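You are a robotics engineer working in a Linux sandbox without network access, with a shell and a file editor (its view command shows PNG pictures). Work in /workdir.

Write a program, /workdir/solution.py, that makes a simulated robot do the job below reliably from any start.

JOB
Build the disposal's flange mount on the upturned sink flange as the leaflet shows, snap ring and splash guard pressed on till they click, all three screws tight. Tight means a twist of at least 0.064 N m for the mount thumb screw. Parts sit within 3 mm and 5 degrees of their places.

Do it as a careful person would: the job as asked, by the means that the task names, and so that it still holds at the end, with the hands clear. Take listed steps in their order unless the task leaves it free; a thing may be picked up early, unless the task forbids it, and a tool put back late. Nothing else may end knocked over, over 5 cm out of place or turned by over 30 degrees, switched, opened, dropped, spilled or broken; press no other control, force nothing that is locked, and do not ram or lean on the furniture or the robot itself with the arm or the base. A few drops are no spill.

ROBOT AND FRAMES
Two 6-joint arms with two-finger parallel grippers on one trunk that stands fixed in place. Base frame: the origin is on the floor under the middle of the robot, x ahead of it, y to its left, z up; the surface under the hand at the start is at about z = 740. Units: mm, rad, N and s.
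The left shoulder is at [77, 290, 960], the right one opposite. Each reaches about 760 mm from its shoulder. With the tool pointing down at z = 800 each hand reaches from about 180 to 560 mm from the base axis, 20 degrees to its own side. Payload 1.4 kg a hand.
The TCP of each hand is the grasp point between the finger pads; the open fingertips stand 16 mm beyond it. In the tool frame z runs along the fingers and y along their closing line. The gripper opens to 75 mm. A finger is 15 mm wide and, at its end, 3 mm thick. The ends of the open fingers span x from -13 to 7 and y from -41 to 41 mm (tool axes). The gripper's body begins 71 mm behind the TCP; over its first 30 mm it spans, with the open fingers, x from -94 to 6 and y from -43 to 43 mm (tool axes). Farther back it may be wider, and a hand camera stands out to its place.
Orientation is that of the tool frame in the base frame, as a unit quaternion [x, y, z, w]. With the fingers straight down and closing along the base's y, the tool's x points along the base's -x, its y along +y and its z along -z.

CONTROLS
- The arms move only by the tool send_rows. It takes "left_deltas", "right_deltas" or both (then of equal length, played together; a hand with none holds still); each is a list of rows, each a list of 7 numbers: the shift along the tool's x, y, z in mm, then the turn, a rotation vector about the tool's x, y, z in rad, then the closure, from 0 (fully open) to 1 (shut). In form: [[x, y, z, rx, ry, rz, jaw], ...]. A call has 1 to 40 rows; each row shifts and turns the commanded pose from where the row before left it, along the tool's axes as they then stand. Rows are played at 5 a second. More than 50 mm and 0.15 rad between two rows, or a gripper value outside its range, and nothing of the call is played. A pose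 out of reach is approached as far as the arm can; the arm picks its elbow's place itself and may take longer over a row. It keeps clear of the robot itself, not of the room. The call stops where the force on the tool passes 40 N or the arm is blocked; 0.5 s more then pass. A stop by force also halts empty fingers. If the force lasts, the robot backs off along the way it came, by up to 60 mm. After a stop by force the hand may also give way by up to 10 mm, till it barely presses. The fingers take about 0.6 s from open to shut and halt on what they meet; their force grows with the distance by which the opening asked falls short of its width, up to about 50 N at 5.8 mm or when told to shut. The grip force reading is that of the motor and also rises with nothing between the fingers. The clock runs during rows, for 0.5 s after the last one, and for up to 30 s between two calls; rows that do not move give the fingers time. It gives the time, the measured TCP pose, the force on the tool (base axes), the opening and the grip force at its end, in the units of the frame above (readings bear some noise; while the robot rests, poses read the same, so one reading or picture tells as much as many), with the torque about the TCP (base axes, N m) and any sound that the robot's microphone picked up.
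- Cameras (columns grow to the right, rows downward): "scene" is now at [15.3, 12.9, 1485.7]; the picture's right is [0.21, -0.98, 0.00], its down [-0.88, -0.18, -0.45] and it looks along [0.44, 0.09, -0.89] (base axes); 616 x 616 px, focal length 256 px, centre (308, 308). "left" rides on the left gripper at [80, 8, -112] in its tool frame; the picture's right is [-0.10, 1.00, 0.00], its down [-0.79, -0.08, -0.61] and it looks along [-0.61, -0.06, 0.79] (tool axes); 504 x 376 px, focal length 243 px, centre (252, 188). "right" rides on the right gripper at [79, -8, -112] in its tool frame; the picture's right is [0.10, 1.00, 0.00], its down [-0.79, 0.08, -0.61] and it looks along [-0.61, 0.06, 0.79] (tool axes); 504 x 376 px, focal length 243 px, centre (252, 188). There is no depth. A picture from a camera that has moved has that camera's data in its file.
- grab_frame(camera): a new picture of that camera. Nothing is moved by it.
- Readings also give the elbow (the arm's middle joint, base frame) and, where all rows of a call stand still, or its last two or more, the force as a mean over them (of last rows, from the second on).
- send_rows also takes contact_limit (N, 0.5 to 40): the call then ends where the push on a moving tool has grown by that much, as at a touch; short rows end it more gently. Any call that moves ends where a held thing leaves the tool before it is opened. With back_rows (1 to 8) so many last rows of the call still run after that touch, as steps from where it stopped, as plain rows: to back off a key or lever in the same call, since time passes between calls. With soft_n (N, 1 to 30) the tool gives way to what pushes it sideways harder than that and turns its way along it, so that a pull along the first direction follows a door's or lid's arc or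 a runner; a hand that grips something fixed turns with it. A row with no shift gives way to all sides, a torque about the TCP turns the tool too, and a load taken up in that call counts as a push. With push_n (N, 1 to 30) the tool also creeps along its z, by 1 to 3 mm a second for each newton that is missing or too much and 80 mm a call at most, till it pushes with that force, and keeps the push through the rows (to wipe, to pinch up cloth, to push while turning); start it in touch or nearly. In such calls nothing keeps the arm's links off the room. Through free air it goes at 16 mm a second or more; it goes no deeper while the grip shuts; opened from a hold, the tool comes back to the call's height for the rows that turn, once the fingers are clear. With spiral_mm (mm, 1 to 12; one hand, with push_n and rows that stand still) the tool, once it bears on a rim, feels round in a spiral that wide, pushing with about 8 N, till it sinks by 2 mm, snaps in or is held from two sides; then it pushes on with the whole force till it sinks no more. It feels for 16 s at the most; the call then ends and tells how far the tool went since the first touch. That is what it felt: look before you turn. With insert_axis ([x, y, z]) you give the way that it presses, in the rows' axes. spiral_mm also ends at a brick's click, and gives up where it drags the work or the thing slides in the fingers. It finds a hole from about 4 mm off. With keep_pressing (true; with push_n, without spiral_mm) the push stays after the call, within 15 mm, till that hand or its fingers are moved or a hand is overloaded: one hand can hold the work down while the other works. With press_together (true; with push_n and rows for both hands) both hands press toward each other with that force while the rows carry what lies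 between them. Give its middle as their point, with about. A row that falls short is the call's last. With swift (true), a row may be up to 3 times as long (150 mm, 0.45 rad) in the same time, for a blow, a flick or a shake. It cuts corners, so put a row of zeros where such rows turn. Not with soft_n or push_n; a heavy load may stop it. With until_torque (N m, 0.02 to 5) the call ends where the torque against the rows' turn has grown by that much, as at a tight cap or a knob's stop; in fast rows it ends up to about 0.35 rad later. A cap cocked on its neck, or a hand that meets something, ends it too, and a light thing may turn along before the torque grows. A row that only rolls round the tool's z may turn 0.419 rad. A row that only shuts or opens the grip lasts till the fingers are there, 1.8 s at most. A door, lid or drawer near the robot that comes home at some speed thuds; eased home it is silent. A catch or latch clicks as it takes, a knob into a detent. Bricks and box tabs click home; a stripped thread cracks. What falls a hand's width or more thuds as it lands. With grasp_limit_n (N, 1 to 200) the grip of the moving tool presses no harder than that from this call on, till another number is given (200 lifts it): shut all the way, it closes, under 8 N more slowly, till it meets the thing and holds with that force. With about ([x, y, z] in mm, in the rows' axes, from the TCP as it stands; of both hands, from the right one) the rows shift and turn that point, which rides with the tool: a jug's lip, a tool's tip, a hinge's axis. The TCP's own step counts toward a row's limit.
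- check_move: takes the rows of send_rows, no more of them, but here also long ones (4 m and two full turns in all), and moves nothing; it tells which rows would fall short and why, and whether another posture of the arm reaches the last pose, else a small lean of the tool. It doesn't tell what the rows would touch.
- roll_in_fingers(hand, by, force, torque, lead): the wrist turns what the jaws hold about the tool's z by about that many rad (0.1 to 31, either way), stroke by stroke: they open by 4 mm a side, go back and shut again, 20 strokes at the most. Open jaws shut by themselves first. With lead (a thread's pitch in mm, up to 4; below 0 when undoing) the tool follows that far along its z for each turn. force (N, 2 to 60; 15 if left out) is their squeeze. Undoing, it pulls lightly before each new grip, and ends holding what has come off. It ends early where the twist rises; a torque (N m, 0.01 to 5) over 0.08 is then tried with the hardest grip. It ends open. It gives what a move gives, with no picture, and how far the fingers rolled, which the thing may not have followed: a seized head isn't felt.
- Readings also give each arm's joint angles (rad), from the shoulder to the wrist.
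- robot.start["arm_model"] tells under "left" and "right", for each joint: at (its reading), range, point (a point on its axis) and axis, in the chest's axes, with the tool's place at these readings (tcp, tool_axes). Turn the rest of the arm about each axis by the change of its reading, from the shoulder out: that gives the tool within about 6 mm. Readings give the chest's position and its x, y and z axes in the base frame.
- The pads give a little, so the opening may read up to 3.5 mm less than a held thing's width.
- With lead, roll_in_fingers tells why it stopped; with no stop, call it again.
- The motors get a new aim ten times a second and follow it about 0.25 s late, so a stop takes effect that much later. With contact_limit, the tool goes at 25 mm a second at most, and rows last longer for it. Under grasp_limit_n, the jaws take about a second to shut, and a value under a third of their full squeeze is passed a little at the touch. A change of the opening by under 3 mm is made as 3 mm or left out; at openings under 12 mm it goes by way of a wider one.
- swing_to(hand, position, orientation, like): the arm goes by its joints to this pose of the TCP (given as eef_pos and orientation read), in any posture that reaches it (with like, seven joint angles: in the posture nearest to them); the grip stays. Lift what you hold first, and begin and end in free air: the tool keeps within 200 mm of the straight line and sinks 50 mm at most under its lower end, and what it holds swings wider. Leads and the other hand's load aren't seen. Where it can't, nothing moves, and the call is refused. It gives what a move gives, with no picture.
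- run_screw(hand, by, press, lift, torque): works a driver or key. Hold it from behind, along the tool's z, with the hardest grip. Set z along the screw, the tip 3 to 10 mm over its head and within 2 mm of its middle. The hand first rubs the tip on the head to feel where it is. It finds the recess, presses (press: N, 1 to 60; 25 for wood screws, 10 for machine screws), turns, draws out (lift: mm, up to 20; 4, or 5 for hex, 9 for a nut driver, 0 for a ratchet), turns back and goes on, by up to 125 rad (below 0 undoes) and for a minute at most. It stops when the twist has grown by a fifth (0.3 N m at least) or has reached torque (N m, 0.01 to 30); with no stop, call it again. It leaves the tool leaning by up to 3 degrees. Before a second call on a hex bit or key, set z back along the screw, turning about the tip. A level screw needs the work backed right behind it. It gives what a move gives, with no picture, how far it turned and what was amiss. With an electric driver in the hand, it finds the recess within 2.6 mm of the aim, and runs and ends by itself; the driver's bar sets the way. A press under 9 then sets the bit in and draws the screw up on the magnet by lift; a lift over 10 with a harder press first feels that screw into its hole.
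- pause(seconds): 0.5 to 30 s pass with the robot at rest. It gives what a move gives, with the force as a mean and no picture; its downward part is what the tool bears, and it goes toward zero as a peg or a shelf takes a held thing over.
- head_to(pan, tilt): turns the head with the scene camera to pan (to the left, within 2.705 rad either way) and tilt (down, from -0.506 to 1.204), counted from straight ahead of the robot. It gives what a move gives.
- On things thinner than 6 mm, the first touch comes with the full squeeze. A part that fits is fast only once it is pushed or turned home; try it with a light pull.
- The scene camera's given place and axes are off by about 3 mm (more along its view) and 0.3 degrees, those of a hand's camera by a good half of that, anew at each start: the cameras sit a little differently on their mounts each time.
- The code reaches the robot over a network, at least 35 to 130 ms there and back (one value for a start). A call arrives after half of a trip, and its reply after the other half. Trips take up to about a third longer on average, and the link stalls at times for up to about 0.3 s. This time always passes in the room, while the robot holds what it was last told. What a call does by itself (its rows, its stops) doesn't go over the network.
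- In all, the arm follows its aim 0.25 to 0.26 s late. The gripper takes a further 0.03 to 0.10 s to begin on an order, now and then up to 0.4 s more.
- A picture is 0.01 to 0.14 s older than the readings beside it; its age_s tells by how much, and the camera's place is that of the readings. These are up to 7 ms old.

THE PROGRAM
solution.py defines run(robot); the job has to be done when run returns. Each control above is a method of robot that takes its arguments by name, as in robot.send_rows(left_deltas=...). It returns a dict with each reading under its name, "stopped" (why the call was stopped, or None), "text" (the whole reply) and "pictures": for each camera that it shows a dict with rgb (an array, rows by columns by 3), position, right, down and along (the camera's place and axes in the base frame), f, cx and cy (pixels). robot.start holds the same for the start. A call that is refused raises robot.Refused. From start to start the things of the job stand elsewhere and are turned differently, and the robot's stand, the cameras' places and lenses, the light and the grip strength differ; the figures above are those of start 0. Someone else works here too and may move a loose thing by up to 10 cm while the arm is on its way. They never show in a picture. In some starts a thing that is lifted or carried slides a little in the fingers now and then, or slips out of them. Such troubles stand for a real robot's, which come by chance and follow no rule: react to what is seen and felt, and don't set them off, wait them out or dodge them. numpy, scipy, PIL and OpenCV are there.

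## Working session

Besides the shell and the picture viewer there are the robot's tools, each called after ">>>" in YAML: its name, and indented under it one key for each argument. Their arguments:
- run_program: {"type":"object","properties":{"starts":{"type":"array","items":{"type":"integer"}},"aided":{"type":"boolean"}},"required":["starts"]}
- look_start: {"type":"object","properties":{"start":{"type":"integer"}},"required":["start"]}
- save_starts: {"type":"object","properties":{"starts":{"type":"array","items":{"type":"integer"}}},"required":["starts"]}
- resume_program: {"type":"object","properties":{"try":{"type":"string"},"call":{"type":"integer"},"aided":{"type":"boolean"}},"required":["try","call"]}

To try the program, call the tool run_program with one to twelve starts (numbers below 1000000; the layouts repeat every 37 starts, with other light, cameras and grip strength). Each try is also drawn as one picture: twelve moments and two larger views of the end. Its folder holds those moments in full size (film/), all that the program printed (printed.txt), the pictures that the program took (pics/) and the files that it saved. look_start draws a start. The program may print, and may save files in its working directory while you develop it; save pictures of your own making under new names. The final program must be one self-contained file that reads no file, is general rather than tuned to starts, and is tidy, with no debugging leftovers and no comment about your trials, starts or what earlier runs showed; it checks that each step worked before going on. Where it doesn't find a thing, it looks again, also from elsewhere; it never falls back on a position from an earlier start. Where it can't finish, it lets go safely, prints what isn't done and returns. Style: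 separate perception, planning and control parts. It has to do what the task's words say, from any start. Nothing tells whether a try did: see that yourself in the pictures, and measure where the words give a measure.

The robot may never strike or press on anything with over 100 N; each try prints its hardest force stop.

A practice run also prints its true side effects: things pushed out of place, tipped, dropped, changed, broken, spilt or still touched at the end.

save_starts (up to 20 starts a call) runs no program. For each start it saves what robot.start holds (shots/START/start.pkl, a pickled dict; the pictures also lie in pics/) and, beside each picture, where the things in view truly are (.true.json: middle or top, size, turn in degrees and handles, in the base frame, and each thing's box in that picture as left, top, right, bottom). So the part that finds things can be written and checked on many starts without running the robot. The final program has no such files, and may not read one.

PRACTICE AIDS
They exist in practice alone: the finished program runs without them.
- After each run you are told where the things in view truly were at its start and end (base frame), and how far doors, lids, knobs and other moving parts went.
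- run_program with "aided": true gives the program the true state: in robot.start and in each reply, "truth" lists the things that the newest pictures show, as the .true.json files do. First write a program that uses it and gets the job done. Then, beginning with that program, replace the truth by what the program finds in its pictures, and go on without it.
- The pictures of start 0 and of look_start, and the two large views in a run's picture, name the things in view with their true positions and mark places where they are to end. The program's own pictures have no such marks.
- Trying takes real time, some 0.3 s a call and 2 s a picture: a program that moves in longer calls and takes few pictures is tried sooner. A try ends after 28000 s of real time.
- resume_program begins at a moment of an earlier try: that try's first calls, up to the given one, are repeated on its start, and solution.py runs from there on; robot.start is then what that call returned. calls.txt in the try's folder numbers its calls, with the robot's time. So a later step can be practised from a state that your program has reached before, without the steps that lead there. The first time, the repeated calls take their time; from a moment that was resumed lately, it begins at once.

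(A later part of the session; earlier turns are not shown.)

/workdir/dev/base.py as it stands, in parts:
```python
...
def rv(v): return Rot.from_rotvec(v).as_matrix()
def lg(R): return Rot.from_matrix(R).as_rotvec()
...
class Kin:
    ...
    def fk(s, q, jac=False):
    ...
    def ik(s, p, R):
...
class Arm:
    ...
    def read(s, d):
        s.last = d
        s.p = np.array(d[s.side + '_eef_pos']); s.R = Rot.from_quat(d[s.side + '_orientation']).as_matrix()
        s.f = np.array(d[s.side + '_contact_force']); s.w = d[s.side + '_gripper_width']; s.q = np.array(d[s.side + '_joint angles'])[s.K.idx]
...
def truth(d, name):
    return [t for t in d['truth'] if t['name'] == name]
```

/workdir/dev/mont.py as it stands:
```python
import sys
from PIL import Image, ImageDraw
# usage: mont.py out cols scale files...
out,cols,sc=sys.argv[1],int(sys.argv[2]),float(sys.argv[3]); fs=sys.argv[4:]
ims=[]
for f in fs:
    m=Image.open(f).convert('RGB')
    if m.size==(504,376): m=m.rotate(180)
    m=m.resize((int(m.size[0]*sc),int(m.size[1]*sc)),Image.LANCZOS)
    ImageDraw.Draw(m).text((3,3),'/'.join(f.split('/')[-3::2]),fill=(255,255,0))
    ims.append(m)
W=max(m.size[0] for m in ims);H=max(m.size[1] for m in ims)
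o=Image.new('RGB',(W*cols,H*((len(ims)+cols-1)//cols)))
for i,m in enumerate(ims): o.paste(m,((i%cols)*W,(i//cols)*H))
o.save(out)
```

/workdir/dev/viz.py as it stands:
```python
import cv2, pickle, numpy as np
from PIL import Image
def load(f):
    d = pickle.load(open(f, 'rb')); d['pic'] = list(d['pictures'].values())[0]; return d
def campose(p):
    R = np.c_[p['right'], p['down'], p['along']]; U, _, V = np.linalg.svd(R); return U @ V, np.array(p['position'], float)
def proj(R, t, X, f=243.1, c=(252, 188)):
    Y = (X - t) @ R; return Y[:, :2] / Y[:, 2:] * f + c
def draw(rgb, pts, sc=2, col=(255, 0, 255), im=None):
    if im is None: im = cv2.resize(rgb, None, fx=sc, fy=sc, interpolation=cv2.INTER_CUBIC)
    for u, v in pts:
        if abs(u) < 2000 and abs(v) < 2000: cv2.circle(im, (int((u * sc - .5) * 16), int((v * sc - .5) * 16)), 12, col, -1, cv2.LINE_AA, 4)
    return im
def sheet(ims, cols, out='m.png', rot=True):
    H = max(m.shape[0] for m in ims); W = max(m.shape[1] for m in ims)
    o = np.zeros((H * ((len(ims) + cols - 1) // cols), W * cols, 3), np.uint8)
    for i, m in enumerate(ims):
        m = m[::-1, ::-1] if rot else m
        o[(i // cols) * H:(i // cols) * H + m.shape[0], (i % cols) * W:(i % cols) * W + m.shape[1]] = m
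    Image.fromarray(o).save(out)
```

View /workdir/m.png

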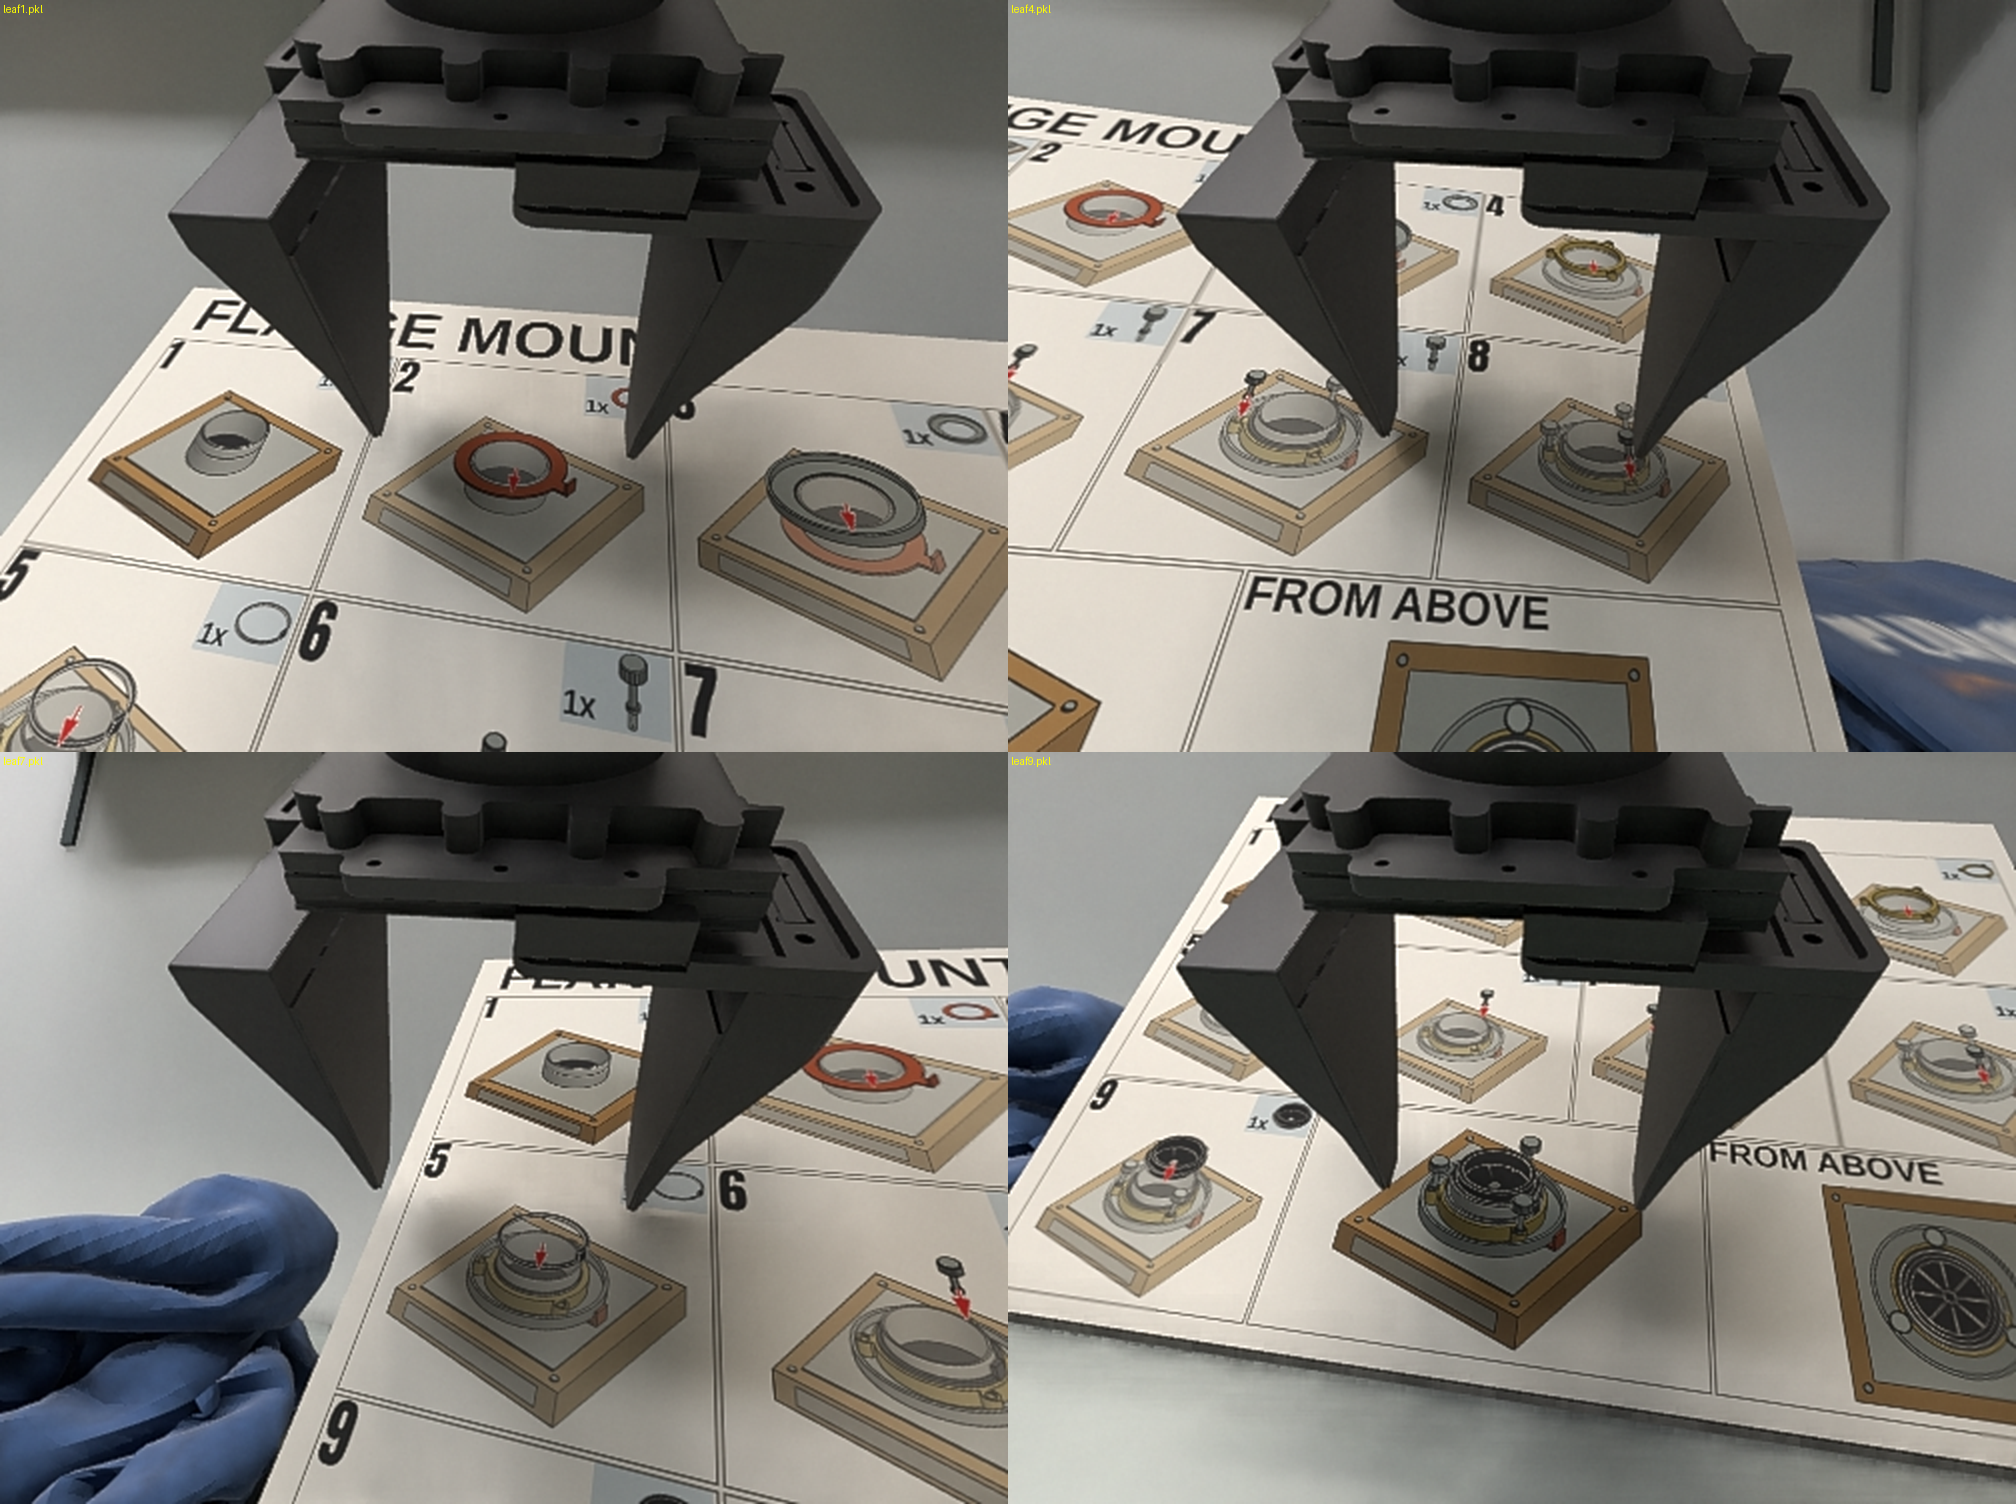

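View /workdir/m2.png

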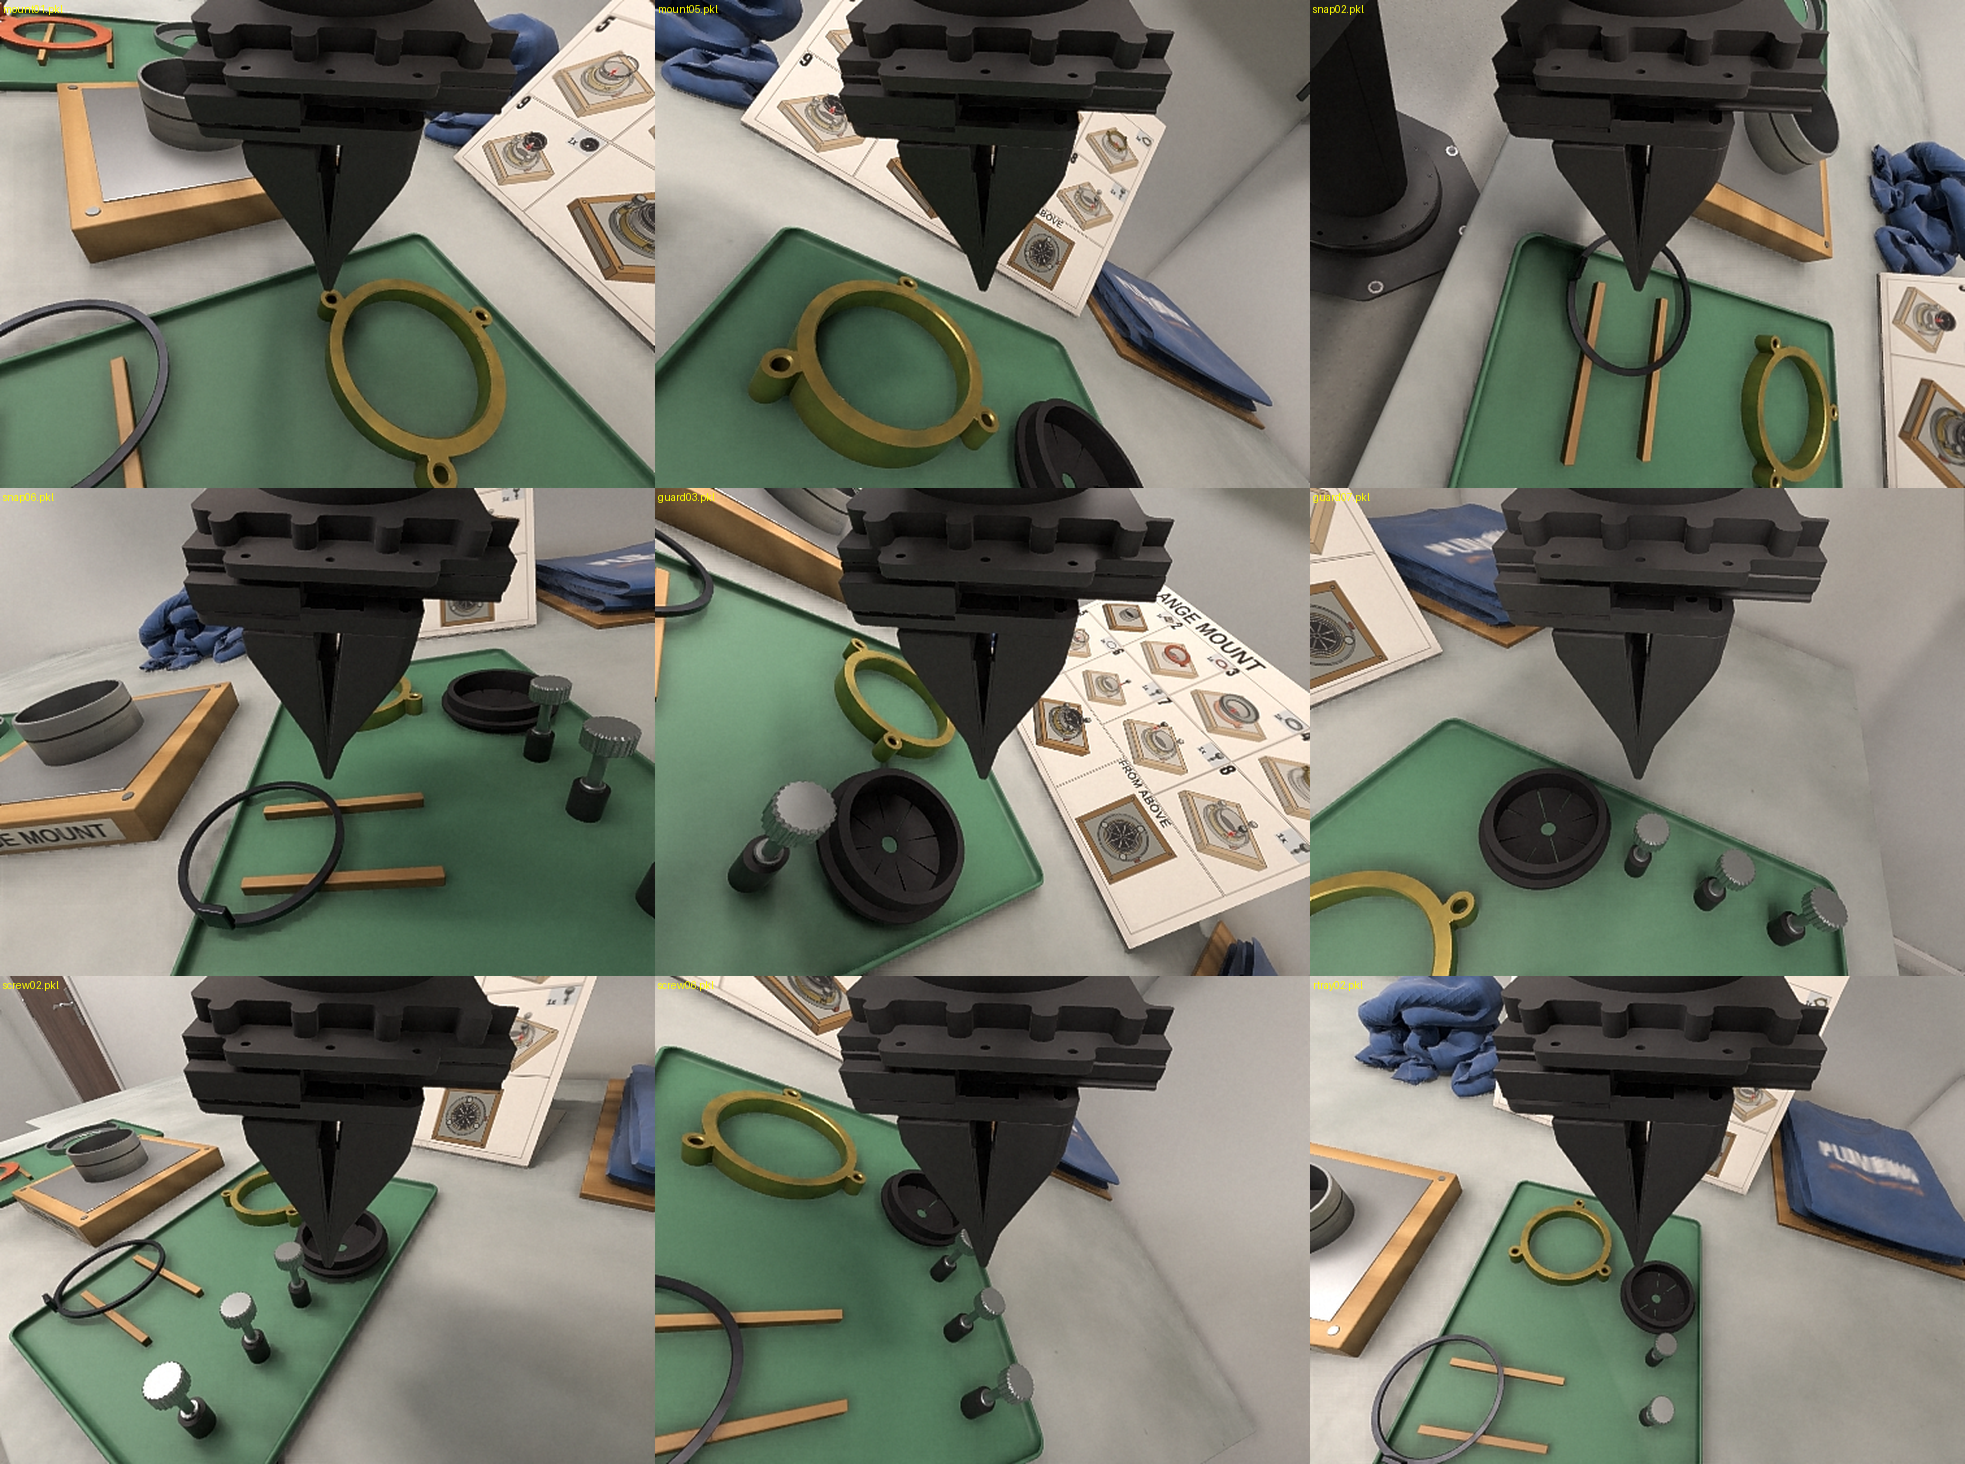

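```bash
cd /workdir; cat > dev/zoom.py <<'E'
exec(open('dev/base.py').read()); exec(open('dev/viz.py').read())
import sys
C=pickle.load(open('dev/cams1.pkl','rb'))
from scipy.optimize import least_squares
def calib(start,side):
    fs=[f for f in C if 'start%d/%s'%(start,side) in f]; D=[load(f) for f in fs]
    st=pickle.load(open(fs[0].rsplit('/',1)[0]+'/start.pkl','rb')); K=Kin(st['arm_model'][side],np.array(st['chest position']))
    tr=truth(D[0],'upturned sink flange')[0]; c=np.array([*tr['centre'][:2],740.])
    def cam(x,d):
        q=K.ik(d['p'],d['R']); j=K.fk(q,True); Rc,tc=campose(d['pic']); p0,R0=j[:2]
        P,A=j[3],j[4]
        com=[(P[1]+P[2])/2,(P[2]+P[3])/2,P[3],P[4],p0+R0@[-35,0,-100]]; ms=[1.3,1.0,.4,.4,.8]; first=[1,2,3,4,5]
        tau=np.array([sum(A[i]@np.cross(cc-P[i],[0,0,-9.81e-3*m]) for cc,m,ff in zip(com,ms,first) if ff>=i) for i in range(6)])
        dq=x[:6]/100+tau*x[15:21]/1000+np.tanh((K.ik(d['cp'],d['cR'])-q)/0.004)*x[21:27]/1000
        p1,R1=K.fk(q+dq)
        return R1@R0.T@Rc@rv(x[6:9]/300), p1+R1@(R0.T@(tc-p0)+x[9:12])
    def res(x):
        out=[]
        for f,d in zip(fs,D):
            Rm,tm=cam(x,d); Rt,tt=C[f][:2]
            Pn=c+[0,0,50]; out.append(np.r_[Rm@(Rt.T@(Pn-tt))+tm-Pn,lg(Rm@Rt.T)*200])
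        return np.r_[np.ravel(out),x[6:15]*0.3,x[15:]*0.03]
    x=least_squares(res,np.zeros(27),loss='soft_l1').x
    print(start,side,x)
    return lambda d:cam(x,d)
if __name__=='__main__':
    import glob
    out={}
    for s in (7,17):
        cs={sd:calib(s,sd) for sd in ('left','right')}
        for f in sorted(glob.glob('runs/009_start%d/*[0-9].pkl'%s)):
            d=load(f); out[f]=cs[d['side']](d)
    pickle.dump(out,open('dev/cams9.pkl','wb'))
E
python3 dev/zoom.py
cat > dev/z2.py <<'E'
exec(open('dev/base.py').read()); exec(open('dev/viz.py').read())
import sys
C=pickle.load(open('dev/cams9.pkl','rb'))
def virtual(rgb,R,t,c,size,n=480):
    a=c-t; dist=np.linalg.norm(a); a/=dist; r=np.cross(a,[0,0,1.]); r/=np.linalg.norm(r); dn=np.cross(a,r)
    g=(np.arange(n)+.5-n/2)/n*size
    X=c+g[None,:,None]*r+g[:,None,None]*dn
    uv=proj(R,t,X.reshape(-1,3)).reshape(n,n,2)-.5
    return cv2.remap(rgb,uv.astype(np.float32),None,cv2.INTER_LANCZOS4)
if __name__=='__main__':
    s,pre,name,size,gam=sys.argv[1:6]; ims=[]
    for k in sys.argv[6:]:
        f='runs/009_start%s/%s%02d.pkl'%(s,pre,int(k)); d=load(f); T=sorted([t['centre'] for t in truth(d,name)]); c=np.array(T[len(T)//2],float)
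        im=virtual(d['pic']['rgb'],*C[f],c,float(size)); ims.append((255*(im/255)**float(gam)).astype(np.uint8))
    sheet(ims,4,rot=False)
E
python3 dev/z2.py 17 guard "splash guard" 110 0.5 0 1 2 3 4 5 6 8; cp m.png m2.png;  python3 dev/z2.py 17 screw "mount thumb screw" 75 0.7 0 1 2 3 4 5 6 8
```

```text
7 left [  0.73  -1.5    2.21  -0.81   3.17   1.34   0.31  -0.57  -0.21  -0.58  -0.26  -0.32  -0.     0.    -0.     0.     1.15  -2.6   15.53  23.09 -26.33  -3.06
  -0.32  -1.53  -2.32  -0.42  -0.8 ]
7 right [-1.12  2.66 -3.53  3.97  1.6   2.45  0.04 -0.14 -0.63  3.28  0.95  2.23 -0.    0.   -0.    0.   -0.75  2.25 15.65  3.6  -5.23 -4.71 -0.76 -0.59 -0.45 -1.08
 -0.98]
17 left [ 0.83 -6.7   3.05 -6.53 -1.37  2.4  -0.36  0.71  0.79  1.61 -0.89 -3.98  0.   -0.   -0.    0.    3.52  5.74 -6.38 41.04 18.14 -2.47 -1.27  0.57 -0.2  -2.34
  0.81]
17 right [  0.82   9.19  -6.84   9.36   7.23  -1.88  -0.98   0.28  -0.45   0.25   2.     1.79   0.    -0.    -0.     0.    -3.18  -3.53  19.89 -16.9   -6.83  -6.47
  -0.27   0.69  -2.05  -0.96  -0.28]
```

View /workdir/m2.png

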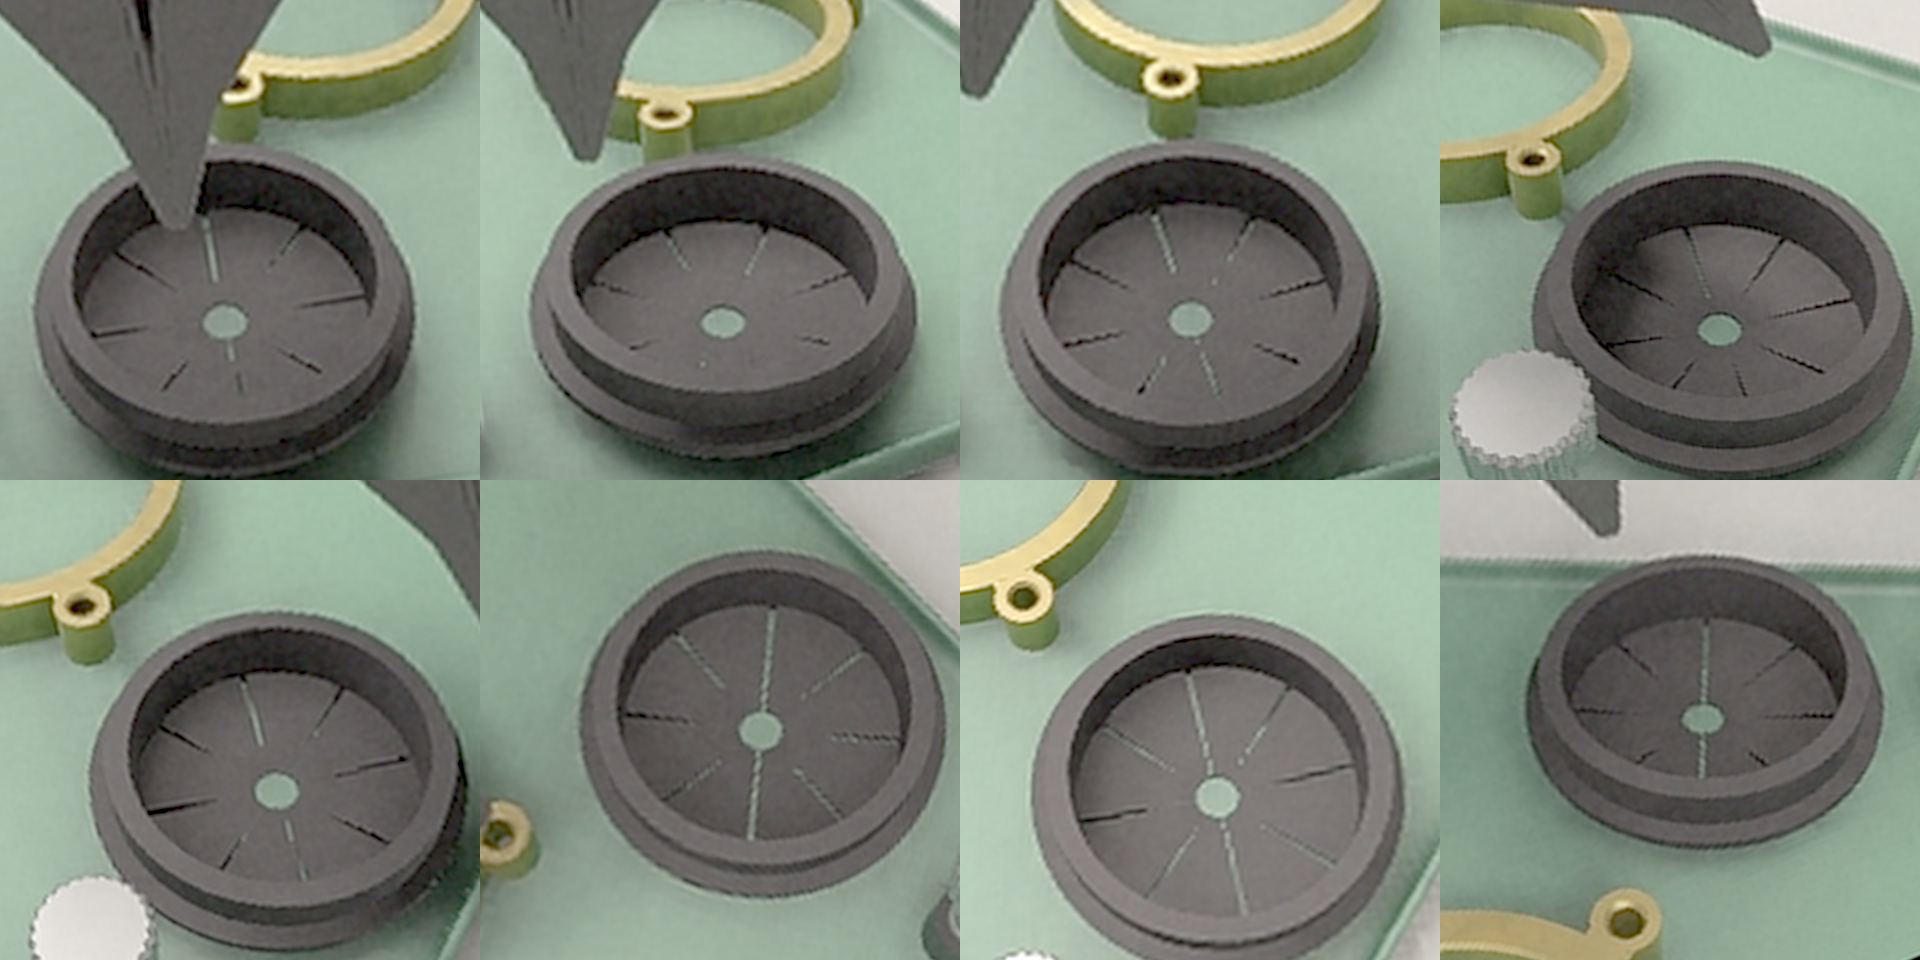

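View /workdir/m.png

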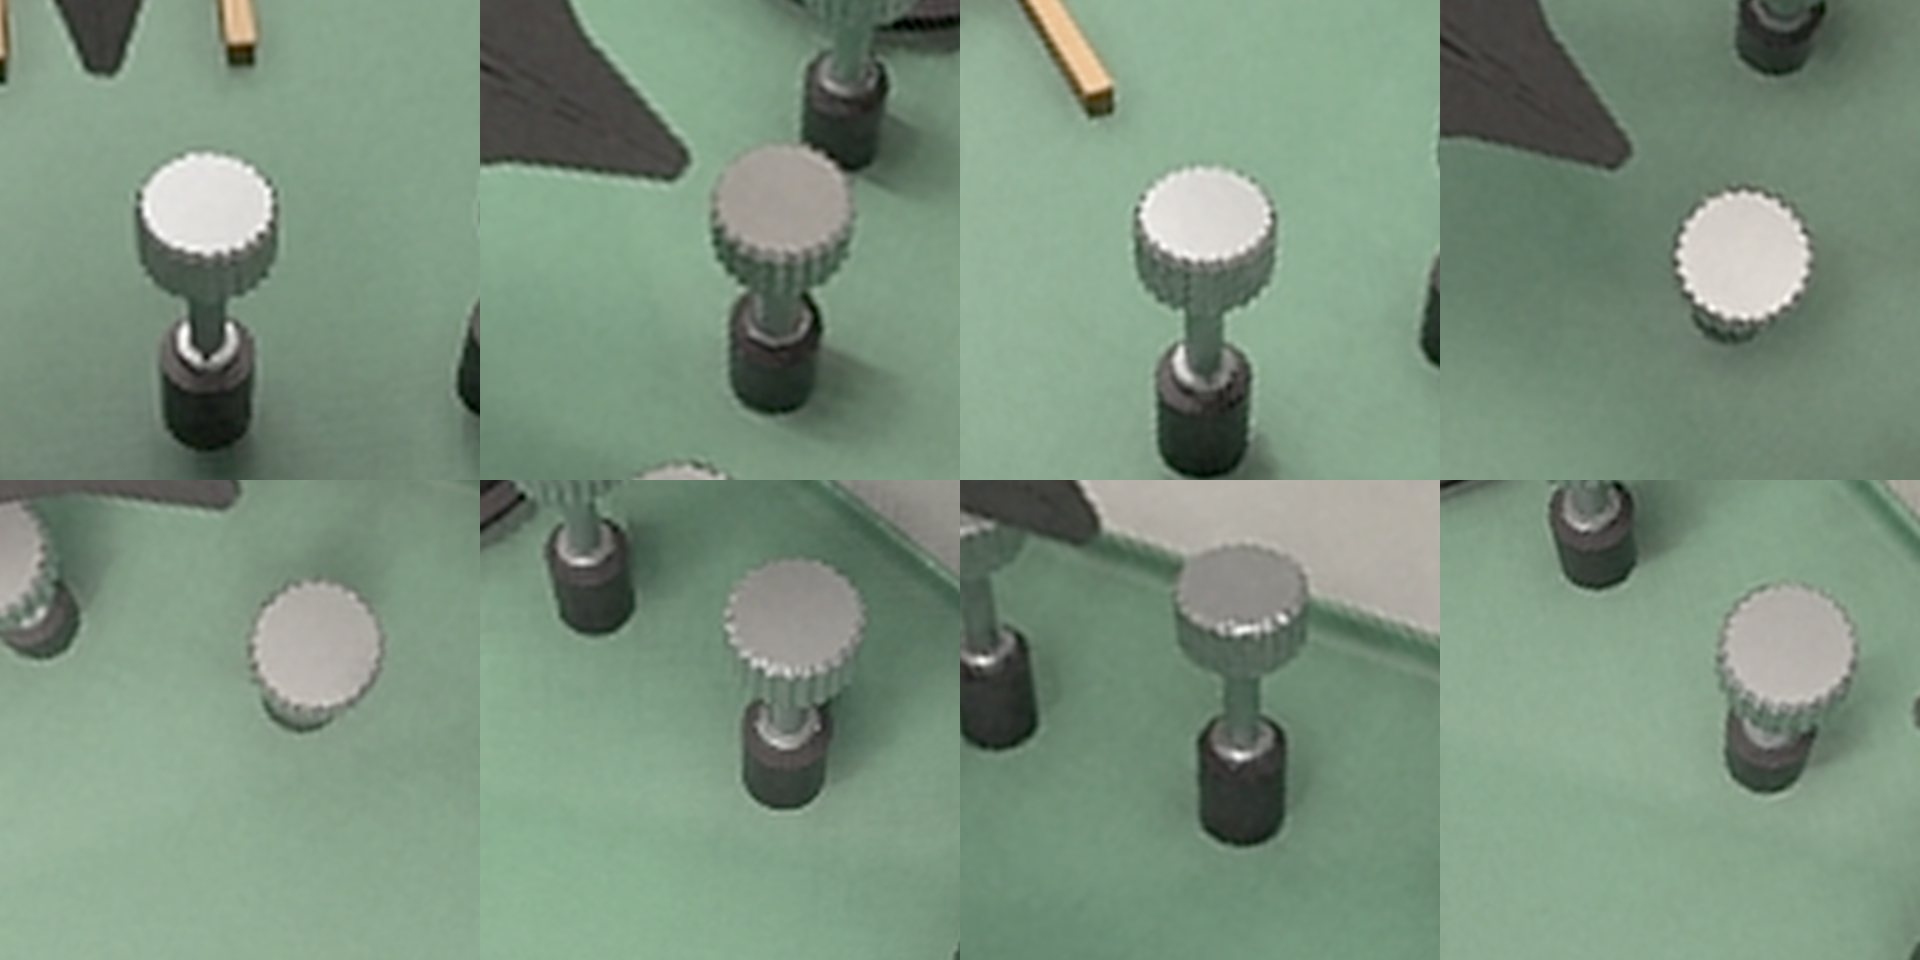

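```bash
cd /workdir; python3 dev/z2.py 7 gasket "fiber gasket" 175 0.8 0 2 4 6; cp m.png a.png;  python3 dev/z2.py 7 backup "backup ring" 170 0.8 0 2 4 6; cp m.png b.png; python3 dev/z2.py 17 snap "snap ring" 130 0.6 0 2 4 6; cp m.png c.png;python3 dev/z2.py 17 mount "mounting ring" 150 0.8 0 2 4 6; cp m.png d.png; python3 dev/mont.py m.png 1 1 a.png b.png c.png d.png; rm a.png b.png c.png d.png
```

```text
(no output)
```

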